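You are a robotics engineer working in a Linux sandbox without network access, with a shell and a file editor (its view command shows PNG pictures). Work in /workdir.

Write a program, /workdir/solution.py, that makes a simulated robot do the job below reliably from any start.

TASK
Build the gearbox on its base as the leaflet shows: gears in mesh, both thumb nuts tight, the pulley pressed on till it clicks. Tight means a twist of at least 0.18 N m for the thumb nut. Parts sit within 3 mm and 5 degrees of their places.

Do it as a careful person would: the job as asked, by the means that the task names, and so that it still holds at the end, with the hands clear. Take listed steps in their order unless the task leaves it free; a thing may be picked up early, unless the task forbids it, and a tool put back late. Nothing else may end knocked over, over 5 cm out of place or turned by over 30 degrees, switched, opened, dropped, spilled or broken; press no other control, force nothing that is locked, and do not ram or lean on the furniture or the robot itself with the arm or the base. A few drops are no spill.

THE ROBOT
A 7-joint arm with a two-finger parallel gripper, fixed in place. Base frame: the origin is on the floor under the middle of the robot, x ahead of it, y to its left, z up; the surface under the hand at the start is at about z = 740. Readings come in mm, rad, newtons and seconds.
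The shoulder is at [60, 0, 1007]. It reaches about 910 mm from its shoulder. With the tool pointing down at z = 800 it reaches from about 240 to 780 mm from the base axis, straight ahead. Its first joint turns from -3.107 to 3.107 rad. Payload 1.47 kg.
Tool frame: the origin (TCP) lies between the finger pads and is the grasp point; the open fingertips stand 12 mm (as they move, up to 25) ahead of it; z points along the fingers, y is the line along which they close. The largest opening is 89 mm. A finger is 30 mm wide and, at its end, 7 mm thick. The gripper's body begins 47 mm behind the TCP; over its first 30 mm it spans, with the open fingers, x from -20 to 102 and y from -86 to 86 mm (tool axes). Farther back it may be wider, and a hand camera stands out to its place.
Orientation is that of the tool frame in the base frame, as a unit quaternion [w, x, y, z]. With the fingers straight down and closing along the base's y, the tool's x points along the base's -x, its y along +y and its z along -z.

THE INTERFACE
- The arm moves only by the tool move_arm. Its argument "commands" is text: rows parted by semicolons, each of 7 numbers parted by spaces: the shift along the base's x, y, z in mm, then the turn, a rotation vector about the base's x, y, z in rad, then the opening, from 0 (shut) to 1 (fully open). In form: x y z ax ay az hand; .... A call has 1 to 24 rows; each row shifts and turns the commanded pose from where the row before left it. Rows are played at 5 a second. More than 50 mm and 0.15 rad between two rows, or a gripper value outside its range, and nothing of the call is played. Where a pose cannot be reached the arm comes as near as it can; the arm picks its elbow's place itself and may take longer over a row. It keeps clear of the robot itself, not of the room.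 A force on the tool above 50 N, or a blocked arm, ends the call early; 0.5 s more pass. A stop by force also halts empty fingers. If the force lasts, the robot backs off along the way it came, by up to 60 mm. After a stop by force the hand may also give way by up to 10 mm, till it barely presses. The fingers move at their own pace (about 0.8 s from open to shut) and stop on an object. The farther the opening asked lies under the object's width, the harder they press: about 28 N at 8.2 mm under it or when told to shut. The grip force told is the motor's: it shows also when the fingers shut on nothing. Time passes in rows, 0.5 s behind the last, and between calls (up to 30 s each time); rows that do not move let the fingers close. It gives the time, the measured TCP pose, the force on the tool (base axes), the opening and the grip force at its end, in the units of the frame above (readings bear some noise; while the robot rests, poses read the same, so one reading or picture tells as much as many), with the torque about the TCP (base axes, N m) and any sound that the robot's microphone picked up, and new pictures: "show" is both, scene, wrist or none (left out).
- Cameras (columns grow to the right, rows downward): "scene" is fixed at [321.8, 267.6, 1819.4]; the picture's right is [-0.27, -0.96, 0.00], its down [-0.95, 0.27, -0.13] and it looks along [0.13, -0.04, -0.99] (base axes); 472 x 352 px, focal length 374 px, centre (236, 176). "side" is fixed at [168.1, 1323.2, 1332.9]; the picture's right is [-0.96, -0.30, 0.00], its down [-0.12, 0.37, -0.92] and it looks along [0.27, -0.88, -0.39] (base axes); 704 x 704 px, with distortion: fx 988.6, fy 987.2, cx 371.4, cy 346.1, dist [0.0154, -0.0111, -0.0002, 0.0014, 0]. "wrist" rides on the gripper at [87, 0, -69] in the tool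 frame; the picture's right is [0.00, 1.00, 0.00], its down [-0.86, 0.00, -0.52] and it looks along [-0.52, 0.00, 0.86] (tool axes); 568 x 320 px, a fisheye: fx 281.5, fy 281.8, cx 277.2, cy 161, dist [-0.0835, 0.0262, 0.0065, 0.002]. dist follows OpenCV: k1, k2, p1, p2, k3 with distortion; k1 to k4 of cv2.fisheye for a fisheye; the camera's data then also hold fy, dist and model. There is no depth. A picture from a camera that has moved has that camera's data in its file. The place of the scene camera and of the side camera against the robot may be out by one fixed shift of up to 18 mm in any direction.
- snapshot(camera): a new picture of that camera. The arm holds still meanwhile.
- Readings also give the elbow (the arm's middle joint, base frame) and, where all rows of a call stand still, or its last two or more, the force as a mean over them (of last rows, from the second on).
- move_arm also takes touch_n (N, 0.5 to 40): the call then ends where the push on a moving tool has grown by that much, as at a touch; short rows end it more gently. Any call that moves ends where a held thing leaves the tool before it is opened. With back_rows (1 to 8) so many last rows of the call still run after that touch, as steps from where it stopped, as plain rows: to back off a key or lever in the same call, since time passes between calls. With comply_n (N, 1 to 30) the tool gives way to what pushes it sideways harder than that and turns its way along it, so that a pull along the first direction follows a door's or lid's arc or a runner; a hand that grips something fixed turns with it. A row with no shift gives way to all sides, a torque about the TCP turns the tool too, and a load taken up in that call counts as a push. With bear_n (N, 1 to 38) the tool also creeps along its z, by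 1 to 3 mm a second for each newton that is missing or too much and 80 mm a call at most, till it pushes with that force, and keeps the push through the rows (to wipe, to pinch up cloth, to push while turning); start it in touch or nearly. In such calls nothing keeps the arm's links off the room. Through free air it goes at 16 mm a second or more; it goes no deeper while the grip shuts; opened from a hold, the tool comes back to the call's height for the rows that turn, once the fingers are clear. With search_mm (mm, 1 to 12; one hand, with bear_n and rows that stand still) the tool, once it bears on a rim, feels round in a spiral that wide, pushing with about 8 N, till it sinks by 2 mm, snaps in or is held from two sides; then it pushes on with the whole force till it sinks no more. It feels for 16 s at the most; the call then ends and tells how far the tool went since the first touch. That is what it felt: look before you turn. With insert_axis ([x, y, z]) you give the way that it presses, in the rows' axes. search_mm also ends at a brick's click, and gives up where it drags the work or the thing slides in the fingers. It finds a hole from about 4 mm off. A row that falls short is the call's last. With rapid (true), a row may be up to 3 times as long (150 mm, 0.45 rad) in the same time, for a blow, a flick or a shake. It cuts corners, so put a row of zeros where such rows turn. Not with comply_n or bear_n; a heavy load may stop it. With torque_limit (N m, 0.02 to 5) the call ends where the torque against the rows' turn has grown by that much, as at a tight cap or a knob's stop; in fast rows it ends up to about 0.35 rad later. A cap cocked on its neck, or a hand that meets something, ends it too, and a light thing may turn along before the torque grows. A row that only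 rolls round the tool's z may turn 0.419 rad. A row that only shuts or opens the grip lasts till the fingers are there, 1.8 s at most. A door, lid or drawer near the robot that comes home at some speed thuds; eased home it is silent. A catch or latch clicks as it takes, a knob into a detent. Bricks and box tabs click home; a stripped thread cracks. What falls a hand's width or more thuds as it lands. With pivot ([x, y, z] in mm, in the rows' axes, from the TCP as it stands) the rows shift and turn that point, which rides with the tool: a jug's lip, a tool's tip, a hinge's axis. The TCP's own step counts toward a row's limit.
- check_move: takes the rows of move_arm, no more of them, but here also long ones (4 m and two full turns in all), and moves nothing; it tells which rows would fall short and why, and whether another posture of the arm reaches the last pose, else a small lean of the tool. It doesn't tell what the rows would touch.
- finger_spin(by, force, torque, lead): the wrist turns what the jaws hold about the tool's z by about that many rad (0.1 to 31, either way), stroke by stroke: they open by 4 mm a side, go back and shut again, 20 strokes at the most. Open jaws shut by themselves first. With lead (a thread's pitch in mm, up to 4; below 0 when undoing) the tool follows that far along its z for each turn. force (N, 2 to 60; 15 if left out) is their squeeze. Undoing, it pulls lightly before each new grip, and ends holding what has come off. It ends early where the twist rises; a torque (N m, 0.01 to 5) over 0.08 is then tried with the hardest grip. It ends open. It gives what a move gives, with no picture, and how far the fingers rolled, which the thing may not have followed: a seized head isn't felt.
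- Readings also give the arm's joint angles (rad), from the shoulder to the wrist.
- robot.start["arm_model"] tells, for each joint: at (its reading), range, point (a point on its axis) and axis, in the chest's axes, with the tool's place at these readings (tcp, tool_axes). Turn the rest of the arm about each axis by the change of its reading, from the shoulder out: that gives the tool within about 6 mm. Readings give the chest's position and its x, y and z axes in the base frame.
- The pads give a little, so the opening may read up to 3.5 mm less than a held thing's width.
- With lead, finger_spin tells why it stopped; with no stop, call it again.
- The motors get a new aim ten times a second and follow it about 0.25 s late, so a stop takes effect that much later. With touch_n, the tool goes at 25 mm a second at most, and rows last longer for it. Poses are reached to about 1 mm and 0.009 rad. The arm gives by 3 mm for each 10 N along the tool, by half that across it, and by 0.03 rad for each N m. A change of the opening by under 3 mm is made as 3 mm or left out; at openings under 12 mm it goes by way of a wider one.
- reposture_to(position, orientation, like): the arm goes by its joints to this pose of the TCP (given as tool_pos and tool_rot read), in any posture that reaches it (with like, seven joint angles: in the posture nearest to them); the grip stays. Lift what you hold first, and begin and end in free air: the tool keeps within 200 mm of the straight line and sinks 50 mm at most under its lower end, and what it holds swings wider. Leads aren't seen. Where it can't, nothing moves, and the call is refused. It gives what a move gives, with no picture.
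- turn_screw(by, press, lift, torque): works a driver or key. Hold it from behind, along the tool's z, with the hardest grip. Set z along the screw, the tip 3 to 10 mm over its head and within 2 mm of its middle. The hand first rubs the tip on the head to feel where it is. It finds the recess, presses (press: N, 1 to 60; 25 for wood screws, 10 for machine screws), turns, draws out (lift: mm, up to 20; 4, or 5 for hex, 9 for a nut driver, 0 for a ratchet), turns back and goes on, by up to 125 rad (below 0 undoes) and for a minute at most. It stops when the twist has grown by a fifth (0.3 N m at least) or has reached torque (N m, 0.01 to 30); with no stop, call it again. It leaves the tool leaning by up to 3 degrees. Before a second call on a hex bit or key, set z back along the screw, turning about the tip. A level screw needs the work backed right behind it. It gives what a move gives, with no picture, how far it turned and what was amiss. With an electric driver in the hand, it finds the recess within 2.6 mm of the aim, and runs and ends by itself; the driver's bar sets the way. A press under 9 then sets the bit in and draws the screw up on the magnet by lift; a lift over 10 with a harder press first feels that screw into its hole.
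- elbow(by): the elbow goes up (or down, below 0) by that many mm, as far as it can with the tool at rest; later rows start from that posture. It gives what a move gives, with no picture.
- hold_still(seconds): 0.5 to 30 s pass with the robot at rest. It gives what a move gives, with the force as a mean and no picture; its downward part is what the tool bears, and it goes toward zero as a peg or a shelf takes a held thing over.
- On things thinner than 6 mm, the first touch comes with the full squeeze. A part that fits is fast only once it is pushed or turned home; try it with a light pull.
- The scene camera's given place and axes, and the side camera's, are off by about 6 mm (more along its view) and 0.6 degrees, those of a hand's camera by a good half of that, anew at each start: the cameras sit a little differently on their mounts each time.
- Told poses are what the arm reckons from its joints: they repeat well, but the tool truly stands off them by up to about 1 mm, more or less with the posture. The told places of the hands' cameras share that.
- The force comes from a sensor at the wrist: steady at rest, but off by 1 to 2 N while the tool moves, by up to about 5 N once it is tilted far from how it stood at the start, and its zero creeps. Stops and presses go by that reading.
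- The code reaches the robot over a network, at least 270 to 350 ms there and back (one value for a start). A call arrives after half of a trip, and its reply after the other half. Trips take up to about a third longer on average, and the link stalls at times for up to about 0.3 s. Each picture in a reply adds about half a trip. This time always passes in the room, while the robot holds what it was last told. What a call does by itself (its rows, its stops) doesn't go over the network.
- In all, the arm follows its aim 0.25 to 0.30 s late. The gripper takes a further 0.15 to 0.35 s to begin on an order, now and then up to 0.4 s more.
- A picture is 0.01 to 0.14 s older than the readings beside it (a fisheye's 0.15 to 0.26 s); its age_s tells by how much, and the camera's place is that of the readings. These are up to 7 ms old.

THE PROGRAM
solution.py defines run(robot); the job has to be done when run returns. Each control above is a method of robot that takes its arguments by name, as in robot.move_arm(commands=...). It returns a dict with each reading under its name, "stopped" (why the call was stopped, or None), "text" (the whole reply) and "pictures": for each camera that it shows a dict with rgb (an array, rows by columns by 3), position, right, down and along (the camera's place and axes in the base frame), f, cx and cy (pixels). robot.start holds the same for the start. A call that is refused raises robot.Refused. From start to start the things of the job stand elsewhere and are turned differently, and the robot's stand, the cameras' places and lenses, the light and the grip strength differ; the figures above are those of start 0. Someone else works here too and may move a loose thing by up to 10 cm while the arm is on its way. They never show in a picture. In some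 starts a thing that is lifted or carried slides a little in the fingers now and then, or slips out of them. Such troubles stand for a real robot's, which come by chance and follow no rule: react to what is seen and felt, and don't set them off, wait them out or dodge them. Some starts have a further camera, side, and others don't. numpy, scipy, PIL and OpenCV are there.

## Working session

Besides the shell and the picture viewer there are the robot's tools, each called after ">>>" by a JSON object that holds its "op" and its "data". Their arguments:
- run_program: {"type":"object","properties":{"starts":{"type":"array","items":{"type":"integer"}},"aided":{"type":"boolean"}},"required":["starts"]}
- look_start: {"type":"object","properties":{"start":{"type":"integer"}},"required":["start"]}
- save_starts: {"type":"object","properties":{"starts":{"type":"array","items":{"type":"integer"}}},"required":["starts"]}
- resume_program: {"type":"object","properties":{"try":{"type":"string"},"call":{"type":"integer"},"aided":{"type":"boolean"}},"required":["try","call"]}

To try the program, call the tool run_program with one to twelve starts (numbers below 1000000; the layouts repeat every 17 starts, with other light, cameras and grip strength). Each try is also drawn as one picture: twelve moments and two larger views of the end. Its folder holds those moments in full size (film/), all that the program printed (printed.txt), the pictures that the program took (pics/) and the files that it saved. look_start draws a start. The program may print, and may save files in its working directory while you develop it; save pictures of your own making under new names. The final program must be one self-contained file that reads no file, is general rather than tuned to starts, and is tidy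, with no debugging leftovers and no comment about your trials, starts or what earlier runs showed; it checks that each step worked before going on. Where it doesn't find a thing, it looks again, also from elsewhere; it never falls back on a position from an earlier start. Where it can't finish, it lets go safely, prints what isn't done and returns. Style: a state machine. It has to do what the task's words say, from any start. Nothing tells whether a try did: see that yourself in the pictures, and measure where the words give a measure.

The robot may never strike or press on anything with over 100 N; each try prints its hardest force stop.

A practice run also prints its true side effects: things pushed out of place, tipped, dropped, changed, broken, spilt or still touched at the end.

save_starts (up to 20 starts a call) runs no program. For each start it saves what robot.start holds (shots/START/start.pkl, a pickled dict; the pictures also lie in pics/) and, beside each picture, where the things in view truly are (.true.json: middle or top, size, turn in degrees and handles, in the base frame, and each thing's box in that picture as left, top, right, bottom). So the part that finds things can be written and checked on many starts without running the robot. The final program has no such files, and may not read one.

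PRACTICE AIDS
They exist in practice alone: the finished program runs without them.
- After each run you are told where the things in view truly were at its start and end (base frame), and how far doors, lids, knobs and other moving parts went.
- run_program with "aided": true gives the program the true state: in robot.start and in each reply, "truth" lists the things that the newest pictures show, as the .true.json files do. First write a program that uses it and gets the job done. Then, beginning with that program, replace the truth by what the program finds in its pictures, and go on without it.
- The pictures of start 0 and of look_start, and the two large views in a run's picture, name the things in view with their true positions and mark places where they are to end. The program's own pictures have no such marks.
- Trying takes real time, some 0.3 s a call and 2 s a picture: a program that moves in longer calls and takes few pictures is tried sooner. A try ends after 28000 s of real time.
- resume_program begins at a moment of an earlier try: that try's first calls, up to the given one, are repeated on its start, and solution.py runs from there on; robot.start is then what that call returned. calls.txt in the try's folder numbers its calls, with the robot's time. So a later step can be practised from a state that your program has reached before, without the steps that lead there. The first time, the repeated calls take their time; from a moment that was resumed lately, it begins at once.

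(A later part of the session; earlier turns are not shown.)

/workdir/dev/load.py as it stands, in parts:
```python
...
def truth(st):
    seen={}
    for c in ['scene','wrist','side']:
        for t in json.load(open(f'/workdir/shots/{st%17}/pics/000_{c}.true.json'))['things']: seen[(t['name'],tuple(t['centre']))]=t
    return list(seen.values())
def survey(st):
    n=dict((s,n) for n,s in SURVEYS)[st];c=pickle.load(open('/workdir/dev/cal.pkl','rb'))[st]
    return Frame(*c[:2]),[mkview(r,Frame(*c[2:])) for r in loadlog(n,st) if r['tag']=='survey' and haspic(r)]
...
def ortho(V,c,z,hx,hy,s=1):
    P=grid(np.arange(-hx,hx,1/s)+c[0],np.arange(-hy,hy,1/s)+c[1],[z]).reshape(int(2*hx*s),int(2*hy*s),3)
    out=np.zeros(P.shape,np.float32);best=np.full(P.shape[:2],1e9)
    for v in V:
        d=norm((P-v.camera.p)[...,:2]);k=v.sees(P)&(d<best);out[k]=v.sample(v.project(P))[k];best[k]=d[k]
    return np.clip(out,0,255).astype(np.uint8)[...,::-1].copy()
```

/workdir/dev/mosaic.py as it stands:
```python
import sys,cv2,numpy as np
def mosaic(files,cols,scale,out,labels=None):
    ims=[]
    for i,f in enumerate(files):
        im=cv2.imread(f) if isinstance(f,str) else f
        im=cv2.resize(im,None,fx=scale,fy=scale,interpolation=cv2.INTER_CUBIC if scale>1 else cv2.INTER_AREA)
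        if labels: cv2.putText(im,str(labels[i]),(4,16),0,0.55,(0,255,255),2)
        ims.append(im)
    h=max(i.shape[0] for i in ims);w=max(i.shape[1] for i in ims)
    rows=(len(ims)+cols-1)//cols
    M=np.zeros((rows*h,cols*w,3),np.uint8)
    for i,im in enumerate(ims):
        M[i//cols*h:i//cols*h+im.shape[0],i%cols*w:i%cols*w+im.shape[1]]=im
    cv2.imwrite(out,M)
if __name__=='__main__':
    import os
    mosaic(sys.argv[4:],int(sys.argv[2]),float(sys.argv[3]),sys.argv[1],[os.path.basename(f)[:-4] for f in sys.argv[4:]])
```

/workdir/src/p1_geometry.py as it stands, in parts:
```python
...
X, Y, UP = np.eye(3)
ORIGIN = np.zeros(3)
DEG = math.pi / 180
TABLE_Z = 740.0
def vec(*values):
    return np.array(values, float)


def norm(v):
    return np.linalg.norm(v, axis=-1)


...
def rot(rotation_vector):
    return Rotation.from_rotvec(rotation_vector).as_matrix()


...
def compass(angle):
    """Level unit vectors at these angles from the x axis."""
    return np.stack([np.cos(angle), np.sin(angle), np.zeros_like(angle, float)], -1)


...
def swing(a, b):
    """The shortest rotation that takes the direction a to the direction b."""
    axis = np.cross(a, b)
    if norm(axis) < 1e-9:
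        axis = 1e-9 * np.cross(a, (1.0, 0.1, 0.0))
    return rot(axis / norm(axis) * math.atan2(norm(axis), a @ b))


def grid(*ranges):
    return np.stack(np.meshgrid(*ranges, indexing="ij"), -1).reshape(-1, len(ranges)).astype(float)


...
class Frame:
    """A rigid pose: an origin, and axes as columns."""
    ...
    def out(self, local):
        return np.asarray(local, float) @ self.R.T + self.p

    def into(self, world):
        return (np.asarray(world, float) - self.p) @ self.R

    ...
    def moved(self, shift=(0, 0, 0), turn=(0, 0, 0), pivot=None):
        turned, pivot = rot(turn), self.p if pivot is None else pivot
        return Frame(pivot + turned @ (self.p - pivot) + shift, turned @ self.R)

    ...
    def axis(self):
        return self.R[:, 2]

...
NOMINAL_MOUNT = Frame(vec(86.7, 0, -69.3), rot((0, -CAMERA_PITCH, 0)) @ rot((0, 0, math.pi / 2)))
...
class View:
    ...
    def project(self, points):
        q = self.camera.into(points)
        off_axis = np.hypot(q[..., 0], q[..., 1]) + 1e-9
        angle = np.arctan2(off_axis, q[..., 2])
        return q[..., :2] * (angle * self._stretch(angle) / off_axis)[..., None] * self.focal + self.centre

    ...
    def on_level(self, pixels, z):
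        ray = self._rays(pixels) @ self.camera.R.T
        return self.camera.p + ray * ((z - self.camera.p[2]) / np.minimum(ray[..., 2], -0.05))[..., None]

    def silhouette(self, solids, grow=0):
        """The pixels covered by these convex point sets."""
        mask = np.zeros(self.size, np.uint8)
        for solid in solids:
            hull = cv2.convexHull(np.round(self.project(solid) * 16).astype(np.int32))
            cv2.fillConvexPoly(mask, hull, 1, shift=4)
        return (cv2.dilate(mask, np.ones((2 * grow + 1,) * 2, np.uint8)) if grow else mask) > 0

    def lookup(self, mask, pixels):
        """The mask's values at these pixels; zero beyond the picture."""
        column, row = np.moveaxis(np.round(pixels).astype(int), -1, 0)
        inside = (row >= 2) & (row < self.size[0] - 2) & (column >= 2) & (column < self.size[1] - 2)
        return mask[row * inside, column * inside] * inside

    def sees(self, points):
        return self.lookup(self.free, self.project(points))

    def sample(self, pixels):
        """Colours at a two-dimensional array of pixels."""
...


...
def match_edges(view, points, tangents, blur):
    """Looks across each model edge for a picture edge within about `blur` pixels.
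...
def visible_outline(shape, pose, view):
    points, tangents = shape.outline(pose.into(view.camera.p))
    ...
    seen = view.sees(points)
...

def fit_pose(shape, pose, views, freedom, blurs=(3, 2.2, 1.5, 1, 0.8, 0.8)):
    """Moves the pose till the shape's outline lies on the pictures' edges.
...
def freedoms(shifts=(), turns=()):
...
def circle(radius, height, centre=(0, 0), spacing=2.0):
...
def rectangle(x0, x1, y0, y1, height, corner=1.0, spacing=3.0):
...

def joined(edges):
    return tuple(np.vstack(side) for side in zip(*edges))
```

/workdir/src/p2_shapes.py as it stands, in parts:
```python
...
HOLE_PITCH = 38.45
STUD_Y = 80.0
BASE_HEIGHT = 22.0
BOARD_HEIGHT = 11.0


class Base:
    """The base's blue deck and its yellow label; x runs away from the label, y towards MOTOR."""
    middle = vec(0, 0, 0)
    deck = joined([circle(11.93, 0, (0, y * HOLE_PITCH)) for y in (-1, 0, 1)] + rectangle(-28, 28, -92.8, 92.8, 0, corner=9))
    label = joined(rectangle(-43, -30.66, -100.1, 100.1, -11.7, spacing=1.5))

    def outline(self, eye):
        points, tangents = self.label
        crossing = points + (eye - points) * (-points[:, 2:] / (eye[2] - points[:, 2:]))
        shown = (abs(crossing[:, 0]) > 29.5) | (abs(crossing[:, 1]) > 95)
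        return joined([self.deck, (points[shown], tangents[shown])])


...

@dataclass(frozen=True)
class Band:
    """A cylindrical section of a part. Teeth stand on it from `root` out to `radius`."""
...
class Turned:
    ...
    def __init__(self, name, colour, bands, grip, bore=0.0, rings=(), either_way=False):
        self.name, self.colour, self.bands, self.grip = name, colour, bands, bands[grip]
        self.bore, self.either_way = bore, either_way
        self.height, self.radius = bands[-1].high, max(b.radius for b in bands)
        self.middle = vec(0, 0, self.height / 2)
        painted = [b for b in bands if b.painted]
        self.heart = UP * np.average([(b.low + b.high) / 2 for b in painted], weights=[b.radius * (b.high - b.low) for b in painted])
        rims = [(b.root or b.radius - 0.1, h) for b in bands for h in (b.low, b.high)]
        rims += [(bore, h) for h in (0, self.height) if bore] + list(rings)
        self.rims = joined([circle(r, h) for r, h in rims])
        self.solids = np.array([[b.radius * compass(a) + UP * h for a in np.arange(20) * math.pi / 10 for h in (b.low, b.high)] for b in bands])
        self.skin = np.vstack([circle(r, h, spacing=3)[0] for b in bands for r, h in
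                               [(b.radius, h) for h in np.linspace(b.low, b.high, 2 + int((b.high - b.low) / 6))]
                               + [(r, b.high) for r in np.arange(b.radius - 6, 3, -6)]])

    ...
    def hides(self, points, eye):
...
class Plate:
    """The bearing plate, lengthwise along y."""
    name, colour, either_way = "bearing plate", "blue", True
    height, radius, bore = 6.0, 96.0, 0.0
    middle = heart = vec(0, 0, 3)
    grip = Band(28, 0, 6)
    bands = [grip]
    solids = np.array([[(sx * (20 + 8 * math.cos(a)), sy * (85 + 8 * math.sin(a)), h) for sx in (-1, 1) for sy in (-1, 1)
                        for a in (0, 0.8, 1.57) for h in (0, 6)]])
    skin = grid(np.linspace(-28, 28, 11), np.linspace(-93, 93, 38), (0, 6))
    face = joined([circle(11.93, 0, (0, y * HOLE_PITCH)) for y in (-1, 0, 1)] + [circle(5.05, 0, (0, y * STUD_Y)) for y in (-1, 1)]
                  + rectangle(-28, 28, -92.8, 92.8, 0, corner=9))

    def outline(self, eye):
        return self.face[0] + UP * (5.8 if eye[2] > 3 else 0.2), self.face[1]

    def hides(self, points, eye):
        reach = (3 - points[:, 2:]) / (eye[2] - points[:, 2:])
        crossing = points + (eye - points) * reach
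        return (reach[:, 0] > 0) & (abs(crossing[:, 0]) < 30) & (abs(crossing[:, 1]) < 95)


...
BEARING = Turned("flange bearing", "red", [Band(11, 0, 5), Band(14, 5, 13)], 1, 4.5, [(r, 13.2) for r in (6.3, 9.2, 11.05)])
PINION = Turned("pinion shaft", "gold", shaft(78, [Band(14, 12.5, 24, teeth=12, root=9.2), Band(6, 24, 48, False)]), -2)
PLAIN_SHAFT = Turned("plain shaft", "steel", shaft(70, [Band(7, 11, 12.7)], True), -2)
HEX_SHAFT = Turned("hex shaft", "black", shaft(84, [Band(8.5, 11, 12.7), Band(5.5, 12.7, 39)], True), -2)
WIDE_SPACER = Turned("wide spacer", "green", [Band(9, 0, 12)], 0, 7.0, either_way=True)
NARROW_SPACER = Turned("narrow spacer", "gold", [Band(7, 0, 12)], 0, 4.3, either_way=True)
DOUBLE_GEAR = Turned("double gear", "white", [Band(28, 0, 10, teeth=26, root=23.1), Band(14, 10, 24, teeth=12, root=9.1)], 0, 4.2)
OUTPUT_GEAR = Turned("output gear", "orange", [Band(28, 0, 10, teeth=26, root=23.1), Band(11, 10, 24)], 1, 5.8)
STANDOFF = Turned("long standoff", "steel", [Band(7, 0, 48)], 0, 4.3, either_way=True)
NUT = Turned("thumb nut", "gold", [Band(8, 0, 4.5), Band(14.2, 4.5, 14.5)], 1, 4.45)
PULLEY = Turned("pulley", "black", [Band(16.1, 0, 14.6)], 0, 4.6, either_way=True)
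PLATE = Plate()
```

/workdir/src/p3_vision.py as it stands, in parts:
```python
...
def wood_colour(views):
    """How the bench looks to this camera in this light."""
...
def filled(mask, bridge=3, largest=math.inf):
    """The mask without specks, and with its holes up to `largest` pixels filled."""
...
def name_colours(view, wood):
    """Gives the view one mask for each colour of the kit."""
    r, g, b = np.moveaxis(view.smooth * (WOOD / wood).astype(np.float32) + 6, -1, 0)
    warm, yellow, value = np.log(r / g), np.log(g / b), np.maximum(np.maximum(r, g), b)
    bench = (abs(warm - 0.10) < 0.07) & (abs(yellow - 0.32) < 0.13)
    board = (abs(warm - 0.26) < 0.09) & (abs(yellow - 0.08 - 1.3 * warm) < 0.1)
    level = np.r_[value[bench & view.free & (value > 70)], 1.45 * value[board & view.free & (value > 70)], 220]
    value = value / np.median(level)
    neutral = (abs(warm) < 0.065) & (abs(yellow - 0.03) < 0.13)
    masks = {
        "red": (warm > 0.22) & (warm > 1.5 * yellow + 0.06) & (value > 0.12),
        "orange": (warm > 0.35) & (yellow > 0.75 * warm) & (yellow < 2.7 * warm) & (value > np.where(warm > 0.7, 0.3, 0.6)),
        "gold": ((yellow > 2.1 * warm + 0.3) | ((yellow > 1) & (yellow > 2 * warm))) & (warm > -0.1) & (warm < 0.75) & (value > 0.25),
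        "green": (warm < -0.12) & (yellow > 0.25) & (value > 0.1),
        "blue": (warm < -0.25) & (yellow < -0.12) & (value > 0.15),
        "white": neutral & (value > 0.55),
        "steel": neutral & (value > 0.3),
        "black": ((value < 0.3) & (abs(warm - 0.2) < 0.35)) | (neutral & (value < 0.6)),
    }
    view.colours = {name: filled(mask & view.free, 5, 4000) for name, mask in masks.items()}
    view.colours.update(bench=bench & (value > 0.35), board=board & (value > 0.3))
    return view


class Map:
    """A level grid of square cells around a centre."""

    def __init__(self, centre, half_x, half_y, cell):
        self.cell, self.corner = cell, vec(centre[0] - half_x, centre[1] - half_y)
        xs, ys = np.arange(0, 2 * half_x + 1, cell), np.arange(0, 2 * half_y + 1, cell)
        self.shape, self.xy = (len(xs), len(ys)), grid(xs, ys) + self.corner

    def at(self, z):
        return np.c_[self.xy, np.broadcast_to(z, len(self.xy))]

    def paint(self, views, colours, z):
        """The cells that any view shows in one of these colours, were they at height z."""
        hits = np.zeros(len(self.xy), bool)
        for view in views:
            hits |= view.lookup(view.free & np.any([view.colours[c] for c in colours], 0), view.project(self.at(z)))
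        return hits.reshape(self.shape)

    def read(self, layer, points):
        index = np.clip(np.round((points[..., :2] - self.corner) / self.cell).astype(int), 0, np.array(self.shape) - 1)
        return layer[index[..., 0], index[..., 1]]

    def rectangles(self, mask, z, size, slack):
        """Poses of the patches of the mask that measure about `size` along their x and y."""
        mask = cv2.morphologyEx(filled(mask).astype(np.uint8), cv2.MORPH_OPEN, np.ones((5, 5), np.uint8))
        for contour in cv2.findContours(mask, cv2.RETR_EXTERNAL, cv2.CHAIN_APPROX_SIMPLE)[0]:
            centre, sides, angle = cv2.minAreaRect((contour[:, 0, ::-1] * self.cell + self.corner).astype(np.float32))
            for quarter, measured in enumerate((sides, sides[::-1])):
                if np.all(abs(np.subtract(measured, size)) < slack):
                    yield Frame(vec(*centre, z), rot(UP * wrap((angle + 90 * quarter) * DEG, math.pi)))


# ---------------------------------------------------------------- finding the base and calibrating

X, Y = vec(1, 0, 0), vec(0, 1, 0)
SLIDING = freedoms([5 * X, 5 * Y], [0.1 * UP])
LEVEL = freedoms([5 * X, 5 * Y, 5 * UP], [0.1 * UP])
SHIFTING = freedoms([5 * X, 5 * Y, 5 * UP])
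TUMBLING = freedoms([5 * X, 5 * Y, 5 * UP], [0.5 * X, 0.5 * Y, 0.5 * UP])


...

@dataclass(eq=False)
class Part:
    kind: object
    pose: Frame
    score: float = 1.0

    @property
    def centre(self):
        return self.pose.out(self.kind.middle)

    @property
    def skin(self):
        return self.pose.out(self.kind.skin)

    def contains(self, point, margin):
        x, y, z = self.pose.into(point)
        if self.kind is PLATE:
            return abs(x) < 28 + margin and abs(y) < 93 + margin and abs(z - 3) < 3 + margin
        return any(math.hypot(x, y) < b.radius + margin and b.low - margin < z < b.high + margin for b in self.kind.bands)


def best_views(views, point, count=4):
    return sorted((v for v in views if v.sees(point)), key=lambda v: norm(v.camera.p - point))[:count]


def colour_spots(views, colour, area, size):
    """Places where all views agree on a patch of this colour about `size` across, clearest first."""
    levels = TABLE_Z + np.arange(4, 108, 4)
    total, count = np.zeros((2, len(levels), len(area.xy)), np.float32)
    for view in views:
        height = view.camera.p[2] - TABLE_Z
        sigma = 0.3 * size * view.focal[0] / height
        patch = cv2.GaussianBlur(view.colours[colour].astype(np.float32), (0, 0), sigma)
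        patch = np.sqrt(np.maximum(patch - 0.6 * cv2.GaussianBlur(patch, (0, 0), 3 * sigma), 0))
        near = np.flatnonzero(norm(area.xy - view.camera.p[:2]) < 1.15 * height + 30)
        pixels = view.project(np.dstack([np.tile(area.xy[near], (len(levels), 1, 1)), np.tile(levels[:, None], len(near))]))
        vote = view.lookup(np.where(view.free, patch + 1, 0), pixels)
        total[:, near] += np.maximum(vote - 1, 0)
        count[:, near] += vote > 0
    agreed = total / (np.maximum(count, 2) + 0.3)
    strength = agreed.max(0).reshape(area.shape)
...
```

View /workdir/view/a.png

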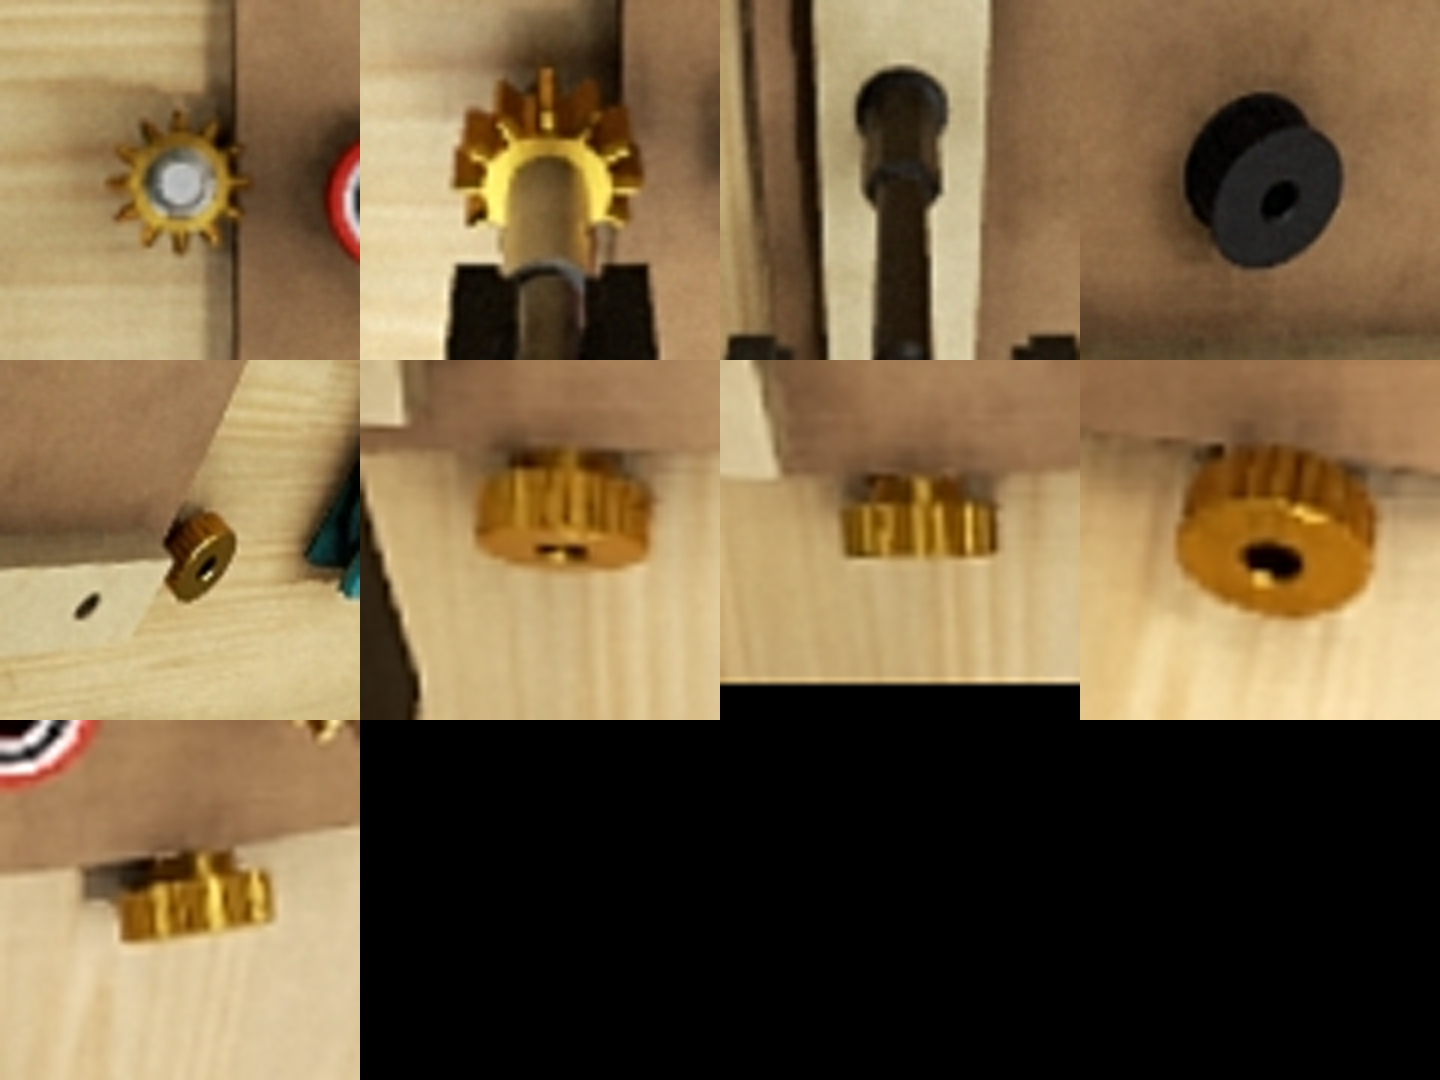

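```bash
cd /workdir && python3 - <<'E'
s=open('/workdir/src/p2_shapes.py').read()
a=s.index('class Base:');b=s.index('@dataclass(frozen=True)\nclass Band')
s=s[:a]+s[b:]
s=s.replace("BASE_HEIGHT = 22.0\n","STUD_TOP = 63.3\nBASE_HEIGHT = 22.0\n")
s=s.replace("[Band(14, 12.5, 24, teeth=12, root=9.2), Band(6, 24, 48, False)]","[Band(14, 13, 24, teeth=12, root=9.6), Band(6, 24, 48, False)]")
s=s.replace("[Band(7, 11, 12.7)]","[Band(7, 12, 13.8)]").replace("[Band(8.5, 11, 12.7), Band(5.5, 12.7, 39)]","[Band(8.5, 12, 13.8), Band(5.5, 13.8, 39.7)]")
s=s.replace("[Band(8, 0, 4.5), Band(14.2, 4.5, 14.5)]","[Band(8.5, 0, 5), Band(14.1, 5, 15)]").replace("Band(16.1, 0, 14.6)","Band(16, 0, 15)")
s=s.replace('''        self.solids = np.array([[b.radius * compass(a) + UP * h for a in np.arange(20) * math.pi / 10 for h in (b.low, b.high)] for b in bands])
''','''        self.solids = [cylinder(b.radius, b.low, b.high) for b in bands]
        self.paint = [cylinder((b.radius + (b.root or b.radius)) / 2, b.low, b.high) for b in painted]
''')
s=s.replace('''    solids = np.array([[(sx * (20 + 8 * math.cos(a)), sy * (85 + 8 * math.sin(a)), h) for sx in (-1, 1) for sy in (-1, 1)
                        for a in (0, 0.8, 1.57) for h in (0, 6)]])
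''','''    solids = paint = [np.vstack([cylinder(8, 0, 6, (x, y)) for x in (-20, 20) for y in (-85, 85)])]
''')
s+='''

@dataclass(eq=False)
class Part:
    kind: object
    pose: Frame
    score: float = 1.0

    @property
    def centre(self):
        return self.pose.out(self.kind.middle)

    @property
    def skin(self):
        return self.pose.out(self.kind.skin)

    @property
    def solids(self):
        return [self.pose.out(solid) for solid in self.kind.solids]

    def contains(self, point):
        x, y, z = self.pose.into(point)
        if self.kind is PLATE:
            return abs(x) < 28 and abs(y) < 93 and 0 < z < 6
        return any(math.hypot(x, y) < b.radius + 2 and b.low - 2 < z < b.high + 2 for b in self.kind.bands)


class Gearbox:
    """The base with the parts built on it so far; x runs away from the label, y towards MOTOR."""
    middle = ORIGIN
    deck = joined([circle(11.93, 0, (0, y * HOLE_PITCH)) for y in (-1, 0, 1)] + rectangle(-28, 28, -92.8, 92.8, 0, corner=9))
    label = joined(rectangle(-43, -30.66, -100.1, 100.1, -11.7, spacing=1.5))
    bare = ([grid((-45, 45), (-105, 105), (-BASE_HEIGHT, -11.5)), grid((-28, 28), (-93, 93), (-12, 0))]
            + [cylinder(4, 0, STUD_TOP, (0, y)) for y in (-STUD_Y, STUD_Y)])

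    def __init__(self):
        self.parts = []

    @property
    def solids(self):
        return self.bare + [solid for part in self.parts for solid in part.solids]

    def outline(self, eye):
        points, tangents = self.label
        crossing = points + (eye - points) * (-points[:, 2:] / (eye[2] - points[:, 2:]))
        shown = (abs(crossing[:, 0]) > 29.5) | (abs(crossing[:, 1]) > 95)
        edges = [self.deck, (points[shown], tangents[shown])]
        for part in self.parts:
            points, tangents = joined(edges)
            shown = ~part.kind.hides(points - part.pose.p, eye - part.pose.p)
            edges = [(points[shown], tangents[shown])]
            if part.kind in (BEARING, PLATE):
                points, tangents = part.kind.outline(eye - part.pose.p)
                edges.append((points[::3] + part.pose.p, tangents[::3]))
        return joined(edges)


class Board:
    """One of the two boards that the parts are laid out on: one has a rack, the other rails and pegs."""
    middle = ORIGIN
    face = joined(rectangle(-120, 120, -100, 100, 0, spacing=6))
    slab = grid((-120, 120), (-100, 100), (-BOARD_HEIGHT, 0))
    rack = [grid((77, 107), (-92.5, 92.5), (0, 12.5))]
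    rack_holes = grid([92], (-60, 0, 60), [1])
    pegs = ([grid((-15, 55), (y - 5, y + 5), (0, 10)) for y in (-58, 58)]
            + [cylinder(radius, 0, height, (92, y)) for y, radius, height in ((72, 3.7, 15), (24, 3.7, 15), (-24, 3.4, 9), (-72, 5.5, 9))])

    def outline(self, eye):
        return self.face


BOARD = Board()
LEAFLET = grid((0, 310), (-212, 212), [0]) @ rot(Y * 62 * DEG)
'''
open('/workdir/src/p2_shapes.py','w').write(s)
s=open('/workdir/src/p1_geometry.py').read()
s=s.replace('''def joined(edges):''','''def cylinder(radius, low, high, centre=(0, 0)):
    return np.vstack([circle(radius, height, centre, spacing=6)[0] for height in (low, high)])


def joined(edges):''')
open('/workdir/src/p1_geometry.py','w').write(s)

s=open('/workdir/src/p3_vision.py').read()
head=s[:s.index('class Map:')]
head=head.replace("    view.colours.update(bench=bench & (value > 0.35), board=board & (value > 0.3))\n","    view.colours.update(bench=bench & (value > 0.35), board=board & (value > 0.3), teal=(warm < -0.2) & (abs(yellow) < 0.25))\n    view.unexplained = view.free.copy()\n")
open('/workdir/src/p3_vision.py','w').write(head+'''class Map:
    """A level grid of square cells around a centre; layers over it are indexed by x, then y."""

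    def __init__(self, centre, half_x, half_y, cell):
        self.cell, self.corner = cell, vec(centre[0] - half_x, centre[1] - half_y)
        xs, ys = np.arange(0, 2 * half_x + 1, cell), np.arange(0, 2 * half_y + 1, cell)
        self.shape, self.xy = (len(xs), len(ys)), grid(xs, ys) + self.corner

    def at(self, z):
        return np.c_[self.xy, np.broadcast_to(z, len(self.xy))]

    def share(self, views, colour, z):
        """For each cell, were it at height z, the share of the views that show it in this colour."""
        cells = self.at(z)
        votes, total = np.zeros((2, len(cells)))
        for view in views:
            pixels = view.project(cells)
            weight = view.lookup(view.free, pixels) * (250 / norm(cells - view.camera.p)) ** 4
            votes += weight * view.lookup(view.colours[colour], pixels)
            total += weight
        return (votes / (total + 1e-6)).reshape(self.shape).astype(np.float32)

    def read(self, layer, points):
        index = np.clip(np.round((points[..., :2] - self.corner) / self.cell).astype(int), 0, np.array(self.shape) - 1)
        return layer[index[..., 0], index[..., 1]]

    def cover(self, layer, points, value):
        """Sets the cells under the convex hull of the points."""
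        index = np.round((points[:, :2] - self.corner) / self.cell * 16).astype(np.int32)
        cv2.fillConvexPoly(layer, cv2.convexHull(index[:, ::-1].copy()), float(value), shift=4)

    def match(self, patches, yaws, z):
        """The pose at which the patches (layer, x0, x1, y0, y1) stand out most from their rims, and by how much."""
        half = int(max(norm(vec(*patch[2::2])) for patch in patches) / self.cell) + 10
        cells = grid(*[np.arange(-half, half + 1) * self.cell] * 2, [0])
        best, best_contrast = None, -math.inf
        for yaw in yaws:
            x, y, _ = (cells @ rot(UP * yaw)).T.reshape(3, 2 * half + 1, -1)
            contrast = 0
            for layer, x0, x1, y0, y1 in patches:
                beyond = np.max([x0 - x, x - x1, y0 - y, y - y1], 0)
                inside = np.clip(0.5 - beyond / self.cell, 0, 1)
                rim = (beyond < 15) - inside
                contrast += cv2.filter2D(layer, -1, inside / inside.sum() - rim / rim.sum()) / len(patches)
            if contrast.max() > best_contrast:
                best, best_contrast = Frame(vec(*self.xy[contrast.argmax()], z), rot(UP * yaw)), contrast.max()
        return best, best_contrast


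def disc(radius):
    return cv2.getStructuringElement(cv2.MORPH_ELLIPSE, (2 * round(radius) + 1,) * 2)


# ---------------------------------------------------------------- finding the base and calibrating

SLIDING = freedoms([5 * X, 5 * Y], [0.1 * UP])
LEVEL = freedoms([5 * X, 5 * Y, 5 * UP], [0.1 * UP])
TUMBLING = freedoms([5 * X, 5 * Y, 5 * UP], [0.5 * X, 0.5 * Y, 0.5 * UP])


def find_base(views):
    """The rough pose of the blue deck that has a yellow label beside it, if the views show it."""
    area, z = Map(views[0].camera.p, 330, 450, 3.0), TABLE_Z + BASE_HEIGHT
    patches = [(area.share(views, "blue", z), -28, 28, -93, 93), (area.share(views, "gold", z - 12), -44, -30, -100, 100)]
    pose, contrast = area.match(patches, np.arange(0, 360, 3) * DEG, z)
    label = pose.out(grid((-41, -37, -33), np.arange(-90, 91, 5), [0]))
    return pose if contrast > 0.35 and area.read(patches[1][0], label).mean() > 0.25 else None


def calibrate(views, base):
    """Fits the bare base's pose and the camera's seat on the hand to pictures from several sides."""
    mount = NOMINAL_MOUNT
    for blur in (14, 12, 10, 8, 6, 5, 4, 3, 2, 1.5, 1, 0.8, 0.8):
        rows, offsets, weights = [np.zeros((1, 12))], [0.0], [0.0]
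        for view in views:
            view.camera = view.tool @ mount
            points, tangents = visible_outline(Gearbox(), base, view)
            if len(points):
                sensitivity, offset, weight = match_edges(view, points, tangents, blur)
                rows.append(np.hstack([sensitivity, np.cross(points - base.p, sensitivity), -sensitivity @ view.tool.R,
                                       -np.cross(points - view.camera.p, sensitivity) @ view.tool.R]))
                offsets.append(offset)
                weights.append(weight)
        rows, offsets, weights = np.vstack(rows), np.hstack(offsets), np.hstack(weights)
        damping = np.diag(vec(1, 1, 10, 1e6, 1e6, 1e3, 1, 1, 1, 1e6, 1e6, 1e6) * (blur ** 2 if blur > 2 else 0.001))
        step = np.linalg.solve(rows.T * weights @ rows + damping, rows.T @ (weights * offsets))
        base, mount = base.moved(step[:3], step[3:6]), mount.moved(step[6:9], step[9:])
    return base, mount, weights.mean()


# ---------------------------------------------------------------- finding loose parts

SURE, LIKELY = 0.5, 0.33


def best_views(views, point, count=4):
    return sorted((v for v in views if v.sees(point)), key=lambda v: norm(v.camera.p - point))[:count]


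def explain(views, solids):
    """Takes known things out of the search for parts."""
    for view in views:
        view.unexplained &= ~view.silhouette([s for s in solids if view.camera.into(s)[:, 2].min() > 20], grow=3)


class Volume:
    """The space over the bench, with the pixel that each view shows each of its cells in."""
    levels = TABLE_Z + np.arange(4, 96, 4)

    def __init__(self, views, area):
        self.area, self.sights = area, []
        for view in views:
            near = np.flatnonzero(norm(area.xy - view.camera.p[:2]) < 1.15 * (view.camera.p[2] - TABLE_Z) + 30)
            numbers = np.arange(view.free.size, dtype=np.int32).reshape(view.size) * view.free
            pixels = [view.lookup(numbers, view.project(area.at(z)[near])) for z in self.levels]
            self.sights.append((view, near, np.array(pixels)))

    def spots(self, colour, size):
        """Places where the views agree on an unexplained patch of this colour and size, clearest first."""
        total, count = np.zeros((2, len(self.levels), len(self.area.xy)), np.float32)
        for view, near, pixels in self.sights:
            sigma = 0.3 * size * view.focal[0] / (view.camera.p[2] - TABLE_Z)
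            patch = cv2.GaussianBlur((view.colours[colour] & view.unexplained).astype(np.float32), (0, 0), sigma)
            around = cv2.blur(patch, (2 * int(5 * sigma) + 1,) * 2)
            total[:, near] += np.sqrt(np.maximum(patch - 0.6 * around, 0)).ravel()[pixels] * (pixels > 0)
            count[:, near] += pixels > 0
        agreed = total / (np.maximum(count, 2) + 0.3)
        strength = agreed.max(0).reshape(self.area.shape)
        peaks = np.flatnonzero((strength >= cv2.dilate(strength, disc(0.6 * size / self.area.cell))) & (strength > 0.25))
        return [vec(*self.area.xy[i], self.levels[agreed[:, i].argmax()]) for i in sorted(peaks, key=lambda i: -strength.flat[i])]


def colour_match(kind, pose, views):
    """How well the part's colour fills its silhouette without spilling over it, from 0 to 1."""
    inside = area = spilt = 0
    for view in views:
        body = view.silhouette([pose.out(solid) for solid in kind.paint])
        near, far = (cv2.dilate(body.view(np.uint8), np.ones((width, width), np.uint8)) for width in (5, 13))
        inside += np.count_nonzero(body & view.colours[kind.colour])
        spilt += np.count_nonzero((far > near) & view.colours[kind.colour] & view.unexplained)
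        area += np.count_nonzero(body & view.free)
    expected = 0.85 if kind.colour != "steel" else 0.15 if abs(pose.axis[2]) > 0.7 else 0.6
    return min(1.0, inside / (expected * area + spilt + 1))


def fit_part(kind, pose, views, freedom, blurs=(3, 2.2, 1.5, 1, 0.8, 0.8)):
    """The part fitted from a first guess, scored by its edges and its colour."""
    pose, edges = fit_pose(kind, pose, views, freedom, blurs)
    part = Part(kind, upended(kind, pose) if kind.either_way and pose.axis[2] < 0 else pose)
    part.score = edges * (0.3 + 0.7 * colour_match(kind, pose, views)) / (2 if part.skin[:, 2].min() < TABLE_Z - 4 else 1)
    return part


def upended(kind, pose):
    return pose @ Frame(UP * kind.height, rot(Y * math.pi))


def best_of(parts):
    return max(filter(None, parts), key=lambda part: part.score, default=None)


def is_slender(kind):
    return kind.height > 3 * kind.radius


def fit_upright(kind, spot, views):
    """The best fit of a part that stands on the bench or on a board and has its colour at the spot."""
    fits = []
    for z in (TABLE_Z, TABLE_Z + BOARD_HEIGHT):
        if z - 8 < spot[2] < z + kind.height + 14:
            place = spot if is_slender(kind) and kind is not PINION else np.mean([v.on_level(v.project(spot), z + kind.heart[2]) for v in views], 0)
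            guess, _ = fit_pose(kind, Frame(vec(*place[:2], z)), views, SLIDING, (4, 3, 2))
            fits.append(fit_part(kind, guess, views, LEVEL, (1.5, 1, 0.8, 0.8)))
    return best_of(fits)


def fit_any_way(kind, spot, views):
    """The best fit of a part that may stand, lean, lie or be upside down around the spot."""
    tilts, turns = ((75, 90, 105), 24) if is_slender(kind) else ((25, 55, 90, 125), 8)
    axes = [UP, -UP] + [math.sin(t * DEG) * compass(a) + math.cos(t * DEG) * UP for t in tilts for a in np.arange(turns) * 2 * math.pi / turns]
    slides = (-20, -10, 0, 10, 20) if is_slender(kind) and kind is not PINION else (0,)
    rough = [Frame(spot + (slide - kind.heart[2]) * axis, swing(UP, axis)) for axis in axes for slide in slides
             if axis[2] > -0.01 or not kind.either_way]
    if len(slides) > 1:
        rough = sorted(rough, key=lambda pose: -colour_match(kind, pose, views[:2]))[:30]
    fits = sorted((fit_part(kind, pose, views[:3], TUMBLING, (4, 3, 2.2, 1.5)) for pose in rough), key=lambda part: -part.score)
    return best_of([fit_upright(kind, spot, views)]
                   + [fit_part(kind, part.pose, views, TUMBLING, (3, 2.2, 2.2, 1.5, 1.5, 1, 0.8, 0.8)) for part in fits[:5]])


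def find_plate(views, area):
    """The best fit of the plate to the blue that is not yet explained."""
    for view in views:
        view.colours["spare blue"] = view.colours["blue"] & view.unexplained
    fits = []
    for z in TABLE_Z + vec(3, 21):
        pose, contrast = area.match([(area.share(views, "spare blue", z + 5), -28, 28, -93, 93)], np.arange(-90, 90, 3) * DEG, z)
        if contrast > 0.3:
            near = sorted(views, key=lambda view: norm(view.camera.p - pose.p))[:4]
            fits.append(fit_part(PLATE, pose, near, TUMBLING * (1, 1, 1, 0.1, 0.1, 0.2), (6, 5, 4, 3, 2.2, 1.5, 1, 0.8, 0.8)))
    return best_of(fits)


def find_parts(views, area, wanted, hints):
    """Looks for the wanted kinds of part, upright first; the hints are likely places for shafts.

    Gives the parts found and the best of the fits that fell short.
    """
    wanted, found, doubts = list(wanted), [], []
    volume = Volume(views, area)

    def accept(fits, least):
        for part in sorted(filter(None, fits), key=lambda fit: -fit.score):
            if part.kind in wanted and not any(part.contains(p.centre) or p.contains(part.centre) for p in found):
                if part.score < least:
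                    doubts.append(part)
                    continue
                wanted.remove(part.kind)
                found.append(part)
                explain(views, part.solids)

    if PLATE in wanted:
        accept([find_plate(views, area)], LIKELY)
    for fit, least, spare in ((fit_upright, SURE, 8), (fit_upright, SURE - 0.05, 8), (fit_any_way, LIKELY, 2)):
        for colour in ("orange", "red", "green", "gold", "white", "black", "steel"):
            fits = []
            for kind in dict.fromkeys(k for k in wanted if k.colour == colour):
                size = 12 if is_slender(kind) and kind is not PINION else 1.8 * kind.radius
                spots = volume.spots(colour, size)[:wanted.count(kind) + spare]
                if is_slender(kind) and fit is fit_upright:
                    spots += [hint + kind.heart for hint in hints]
                fits += [fit(kind, spot, best_views(views, spot)) for spot in spots if len(best_views(views, spot)) > 1]
            accept(fits, least)
    return found, sorted((part for part in doubts if part.kind in wanted), key=lambda part: -part.score)


def tooth_phase(band, pose, views):
    """The compass direction of one of an upright gear's teeth."""
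    angles = np.arange(band.teeth * 16) * 2 * math.pi / (band.teeth * 16)
    wave = 0
    for view in views:
        radii = vec(band.root - 1.5, band.root + 1.5, band.root + 2.3, band.root + 3.1)
        pixels = view.project(pose.out(UP * band.high) + radii[:, None, None] * compass(angles))
        colours = view.sample(pixels)
        likeness = -norm(colours[1:] - colours[0]).mean(0).reshape(band.teeth, -1)
        likeness = (likeness - likeness.mean(1, keepdims=True)) / (likeness.std(1, keepdims=True) + 8)
        seen = view.lookup(view.free, pixels).all(0).reshape(band.teeth, -1).all(1)
        wave += np.sum(likeness[seen] * np.exp(1j * band.teeth * angles[:16]))
    return np.angle(wave) / band.teeth
''')
E
cat > src/p4_bench.py <<'E'


# ---------------------------------------------------------------- what is known of the bench

class Terrain:
    """The height of everything on the bench, also grown sideways by several margins."""

    def __init__(self, area, ground, solids):
        self.area, self.heights = area, np.full(area.shape, TABLE_Z, np.float32)
        for solid in sorted(solids, key=lambda points: points[:, 2].max()):
            area.cover(self.heights, solid, solid[:, 2].max())
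        self.heights = np.maximum(self.heights, ground)
        self.grown = {}

    def gaps(self, points, margin):
        """How far each point is above the highest thing within `margin` of it."""
        if margin not in self.grown:
            self.grown[margin] = cv2.dilate(self.heights, disc(margin))
        return points[..., 2] - self.area.read(self.grown[margin], points)


class Bench:
    """The gearbox, the loose parts and the things that the hand has to keep off."""

    def __init__(self, base):
        self.base, self.gearbox = base, Gearbox()
        self.loose, self.doubts = [], []
        self.area = Map(base.p, 420, 700, 1.0)
        self.ground = np.full(self.area.shape, TABLE_Z, np.float32)
        self.bare = np.zeros(self.area.shape, bool)
        self.boards, self.hints, self.leaflet, self.edge = [], [], None, None

    def terrain(self, without=None):
        solids = self.boards + [self.base.out(solid) for solid in self.gearbox.solids]
        return Terrain(self.area, self.ground, solids + [s for part in self.loose if part is not without for s in part.solids])

    def chart(self, views):
        """Finds the boards, the leaflet, the cloths and the bench's edge in views of the whole bench."""
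        area = Map(self.area.corner + (420, 700), 420, 700, 4.0)
        bench, white, red, teal = (area.share(views, colour, TABLE_Z) for colour in ("bench", "white", "red", "teal"))
        brown = area.share(views, "board", TABLE_Z + BOARD_HEIGHT)
        wood = cv2.morphologyEx((bench + brown > 0.3).astype(np.uint8), cv2.MORPH_OPEN, disc(2))
        outline = max(cv2.findContours(wood, cv2.RETR_EXTERNAL, cv2.CHAIN_APPROX_SIMPLE)[0], key=cv2.contourArea)
        self.edge = cv2.boxPoints(cv2.minAreaRect(outline))[:, ::-1] * area.cell + area.corner
        self.chart_boards(views, area, brown)

        cells = self.area.at(TABLE_Z)
        cloth = cv2.morphologyEx(filled(red + teal > 0.5, 5).astype(np.uint8), cv2.MORPH_OPEN, disc(6))
        heights = 45.0 * area.read(cloth, cells)
        pose, contrast = area.match([(white, 0, 60, -210, 210)], np.arange(-45, 45, 1.5) * DEG, TABLE_Z)
        self.leaflet = pose if contrast > 0.12 else None
        if self.leaflet:
            x, y, _ = pose.into(cells).T
            heights = np.maximum(heights, np.clip(2 * (x + 5), 0, 285) * (abs(y) < 220))
        self.ground = (TABLE_Z + heights).reshape(self.area.shape).astype(np.float32)
        self.bare = area.read(filled(wood, 5, 400), cells).reshape(self.area.shape)

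    def chart_boards(self, views, area, brown):
        self.boards, self.hints = [], []
        pale = area.share(views, "bench", TABLE_Z + 23) - area.share(views, "board", TABLE_Z + 23)
        for _ in range(2):
            pose, contrast = area.match([(brown, -120, 120, -100, 100)], np.arange(-45, 45, 2) * DEG, TABLE_Z + BOARD_HEIGHT)
            if contrast < 0.2:
                return
            pose, _ = fit_pose(BOARD, pose, views, SLIDING, (5, 4, 3, 2, 1.5, 1))
            area.cover(brown, pose.out(BOARD.slab * 1.1), 0)
            racked = area.read(pale, pose.out(grid((85, 99), np.arange(-80, 81, 5), [0]))).mean() > -0.1
            self.boards += [pose.out(solid) for solid in [BOARD.slab] + (BOARD.rack if racked else BOARD.pegs)]
            self.hints += list(pose.out(BOARD.rack_holes)) if racked else []

    def explain_known(self, views, parts):
        explain(views, [self.base.out(solid) for solid in self.gearbox.solids] + [s for part in parts for s in part.solids])
        if self.leaflet:
            tiles = grid(np.arange(0, 300, 50), np.arange(-212, 212, 53), [0])
            explain(views, [self.leaflet.out((tile + grid((0, 50), (0, 53), [0])) @ rot(Y * LEAFLET_SLOPE)) for tile in tiles])

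    def take_stock(self, views, kinds, centre, half_x, half_y):
        """Renews the list of loose parts around the centre; `kinds` are all that should lie about."""
        self.loose = [part for part in self.loose if np.any(abs(part.centre - centre)[:2] > (half_x - 15, half_y - 15))]
        wanted = list(kinds)
        for part in self.loose:
            wanted.remove(part.kind)
        self.explain_known(views, self.loose)
        clear = np.zeros(self.area.shape, np.uint8)
        self.area.cover(clear, self.edge, 1)
        area = Map(centre, half_x, half_y, 3.0)
        found, self.doubts = find_parts(views, area, self.area.read((clear > 0) & (self.ground < TABLE_Z + 20), area.xy), wanted,
                                        [hint for hint in self.hints if not any(part.contains(hint) for part in self.loose)])
        self.loose += found
E
python3 - <<'E'
s=open('/workdir/src/p2_shapes.py').read()
s=s.replace("LEAFLET = grid((0, 310), (-212, 212), [0]) @ rot(Y * 62 * DEG)\n","").replace("BOARD_HEIGHT = 11.0\n","BOARD_HEIGHT = 11.0\nLEAFLET_SLOPE = 62 * DEG\n")
open('/workdir/src/p2_shapes.py','w').write(s)
s=open('/workdir/src/p3_vision.py').read()
s=s.replace("def __init__(self, views, area):\n        self.area, self.sights","def __init__(self, views, area, clear):\n        self.area, self.sights")
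s=s.replace("np.flatnonzero(norm(area.xy - view.camera.p[:2]) < 1.15 * (view.camera.p[2] - TABLE_Z) + 30)","np.flatnonzero(clear & (norm(area.xy - view.camera.p[:2]) < 1.15 * (view.camera.p[2] - TABLE_Z) + 30))")
s=s.replace("def find_parts(views, area, wanted, hints):","def find_parts(views, area, clear, wanted, hints):").replace("Volume(views, area)","Volume(views, area, clear)")
s=s.replace("Looks for the wanted kinds of part, upright first; the hints are likely places for shafts.","Looks for the wanted kinds of part over the area's clear cells; the hints are likely places for shafts.")
s=s.replace("The space over the bench, with","The space over an area's clear cells, with")
open('/workdir/src/p3_vision.py','w').write(s)
E
cat > dev/det0.py <<'E'
from load import *
from multiprocessing import Pool
KINDS=[BEARING]*6+[PINION,PLAIN_SHAFT,HEX_SHAFT,WIDE_SPACER,NARROW_SPACER,DOUBLE_GEAR,OUTPUT_GEAR,STANDOFF,STANDOFF,PLATE,NUT,NUT,PULLEY]
def job(st):
    cv2.setNumThreads(1)
    b,V=survey(st);w=wood_colour(V);t=time.time();o=[]
    for v in V: name_colours(v,w)
    B=Bench(b);B.chart(V);t1=time.time()
    B.take_stock(V,KINDS,b.p,260,500);T=truth(st);miss=list(KINDS)
    for p in B.loose:
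        miss.remove(p.kind)
        m=sorted([x for x in T if x['name']==p.kind.name],key=lambda x:norm(p.centre-x['centre']))
        e=norm(p.centre-m[0]['centre']) if m else 0; tl=round(p.pose.tilt/DEG)
        o.append(p.kind.name.split()[-1 if p.kind in (BEARING,PLATE,NUT,STANDOFF) else 0][:4]+' %.2f'%p.score+(f' ERR{e:.0f}' if e>2.5 else '')+(f" T{tl}/{m[0]['tilt'] if m else '?'}" if tl>3 or m and m[0]['tilt']>3 else ''))
    s=.7;im=ortho(V,b.p,751,300,520,s)
    for col,S in (((255,0,0),B.boards+([B.leaflet.out(grid((0,5),(-210,210),[0]))] if B.leaflet else [])+[np.c_[B.edge,np.zeros(4)]]),((0,255,0),[x for p in B.loose for x in p.solids])):
        for x in S: cv2.polylines(im,[cv2.convexHull(np.round(((x-b.p)[:,1::-1]+(520,300))*s).astype(np.int32))],True,col,1)
    pickle.dump(dict(base=(b.p,b.R),ground=B.ground,bare=B.bare,boards=B.boards,loose=[(p.kind.name,p.pose.p,p.pose.R) for p in B.loose]),open(f'/tmp/bench{st}.pkl','wb'))
    return f'== {st} t={t1-t:.0f}+{time.time()-t1:.0f} MISSING {[k.name for k in miss]} {[(d.kind.name,round(d.score,2)) for d in B.doubts[:3]]}\n  '+', '.join(o),im[::-1,::-1]
if __name__=='__main__':
    S=list(map(int,sys.argv[1:])) or [17,18,19,3,5,7,8,9,10,11,12,33]
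    R=Pool(2).map(job,S,1)
    for r in R: print(r[0])
    mosaic([r[1] for r in R[:6]],2,1,'/workdir/view/a.png',S)
    if len(R)>6: mosaic([r[1] for r in R[6:12]],2,1,'/workdir/view/b.png',S[6:])
E
export OMP_NUM_THREADS=1 OPENBLAS_NUM_THREADS=1; time python3 dev/det0.py
```

```text
== 17 t=2+16 MISSING [] []
  plat 0.91, outp 0.68, bear 0.87, bear 0.85, bear 0.85, bear 0.85, bear 0.83, bear 0.80, wide 0.70, narr 0.85, nut 0.74, nut 0.64, pull 0.84, hex 0.60, pini 0.40, doub 0.67 T20/21, stan 0.54 ERR3 T88/90, stan 0.45 ERR21 T75/90, plai 0.34 ERR411 T8/0
== 18 t=2+19 MISSING ['flange bearing'] [('flange bearing', np.float64(0.44)), ('flange bearing', np.float64(0.44)), ('flange bearing', np.float64(0.26))]
  plat 0.86, outp 0.69, bear 0.72, bear 0.69, bear 0.69, bear 0.64, bear 0.60 ERR11, wide 0.67, narr 0.76, nut 0.65, doub 0.67, pull 0.81, hex 0.56, stan 0.66, plai 0.53, nut 0.54 T52/?, pini 0.37, stan 0.42 ERR451 T4/0
== 19 t=2+19 MISSING ['pinion shaft', 'plain shaft'] [('pinion shaft', np.float64(0.31)), ('plain shaft', np.float64(0.31)), ('plain shaft', np.float64(0.31))]
  plat 0.91, outp 0.67, bear 0.80, bear 0.78, bear 0.77, bear 0.76, bear 0.72, bear 0.60, wide 0.68, narr 0.78, nut 0.75, hex 0.60, stan 0.76, nut 0.64 T5/?, doub 0.38 ERR22 T92/0, pull 0.82 T35/?, stan 0.35 ERR315 T51/0
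== 3 t=2+19 MISSING ['flange bearing', 'flange bearing'] [('flange bearing', np.float64(0.42)), ('flange bearing', np.float64(0.42)), ('flange bearing', np.float64(0.26))]
  plat 0.85, outp 0.71, bear 0.69, bear 0.67, bear 0.57, bear 0.55, wide 0.57, narr 0.76, nut 0.61, doub 0.65, pull 0.65, stan 0.62, stan 0.61, plai 0.54, hex 0.49, pini 0.44, nut 0.41 T60/?
== 5 t=2+25 MISSING ['flange bearing'] [('flange bearing', np.float64(0.42)), ('flange bearing', np.float64(0.42)), ('flange bearing', np.float64(0.31))]
  plat 0.91, outp 0.72, bear 0.80, bear 0.79, bear 0.77, bear 0.73, bear 0.69, wide 0.66, narr 0.81, pull 0.78, hex 0.57, stan 0.85, plai 0.58, nut 0.59 T50/?, nut 0.52 T53/?, pini 0.42 ERR4, doub 0.73, stan 0.41 ERR5 T89/90
== 7 t=3+15 MISSING ['flange bearing', 'flange bearing'] [('flange bearing', np.float64(0.34)), ('flange bearing', np.float64(0.34)), ('flange bearing', np.float64(0.3))]
  plat 0.90, outp 0.62, bear 0.75, bear 0.57 ERR5, bear 0.54 ERR10, wide 0.64, narr 0.84, nut 0.64, nut 0.63, doub 0.64, pull 0.71, hex 0.51, stan 0.70, stan 0.51 ERR546, plai 0.47, bear 0.75 ERR4 T13/0, pini 0.34 ERR3
== 8 t=2+23 MISSING ['flange bearing', 'pinion shaft', 'plain shaft'] [('flange bearing', np.float64(0.49)), ('plain shaft', np.float64(0.36)), ('pinion shaft', np.float64(0.32))]
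  plat 0.84, outp 0.50, bear 0.69, bear 0.65, bear 0.54 ERR4, bear 0.50, wide 0.56, nut 0.73, narr 0.71, hex 0.52, stan 0.77, stan 0.65, bear 0.49 ERR4, nut 0.54 T48/?, doub 0.68, pull 0.61 T31/?
== 9 t=1+11 MISSING ['pinion shaft', 'plain shaft'] [('plain shaft', np.float64(0.36)), ('plain shaft', np.float64(0.36)), ('pinion shaft', np.float64(0.28))]
  plat 0.86, outp 0.55, bear 0.79, bear 0.72, bear 0.64, bear 0.63, bear 0.55 ERR3 T0/16, bear 0.52, wide 0.65, narr 0.71, nut 0.68, nut 0.54, doub 0.67, pull 0.82, hex 0.56, stan 0.67, stan 0.65
== 10 t=2+20 MISSING ['flange bearing'] [('flange bearing', np.float64(0.42)), ('flange bearing', np.float64(0.42)), ('flange bearing', np.float64(0.32))]
  plat 0.83, bear 0.64, bear 0.61, bear 0.57, narr 0.74, nut 0.70, doub 0.65, pull 0.73, hex 0.52, stan 0.81, stan 0.64, plai 0.51, outp 0.68, bear 0.55 T61/59, bear 0.52 T37/38, wide 0.69 ERR3 T89/90, nut 0.58 T20/?, pini 0.39
== 11 t=2+17 MISSING ['flange bearing'] [('flange bearing', np.float64(0.26)), ('flange bearing', np.float64(0.19)), ('flange bearing', np.float64(0.19))]
  plat 0.91, bear 0.78, bear 0.72, bear 0.55 ERR4, bear 0.54, bear 0.54, wide 0.74, narr 0.80, nut 0.70, doub 0.74, pull 0.80, hex 0.57, stan 0.72, stan 0.61, plai 0.61, outp 0.68 T13/13, nut 0.70 T46/?, pini 0.41 T93/85
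== 12 t=2+16 MISSING ['flange bearing'] [('flange bearing', np.float64(0.48)), ('flange bearing', np.float64(0.29)), ('flange bearing', np.float64(0.29))]
  plat 0.85, bear 0.79, bear 0.70, bear 0.66, bear 0.55, wide 0.63, narr 0.76, nut 0.71, nut 0.66, doub 0.66, pull 0.77, hex 0.55, stan 0.65, plai 0.59, stan 0.55, bear 0.48 ERR10, outp 0.38, pini 0.36
== 33 t=2+17 MISSING ['plain shaft', 'long standoff'] [('long standoff', np.float64(0.44)), ('long standoff', np.float64(0.44)), ('plain shaft', np.float64(0.38))]
  plat 0.89, outp 0.65, bear 0.87, bear 0.83, bear 0.78, bear 0.62 ERR3, bear 0.57, narr 0.78, nut 0.69, nut 0.51, doub 0.64, pull 0.81, hex 0.57, stan 0.68, wide 0.48 ERR4 T0/90, bear 0.68 ERR3 T18/0, pini 0.35
real	2m2.735s
user	3m57.227s
sys	0m1.348s
```

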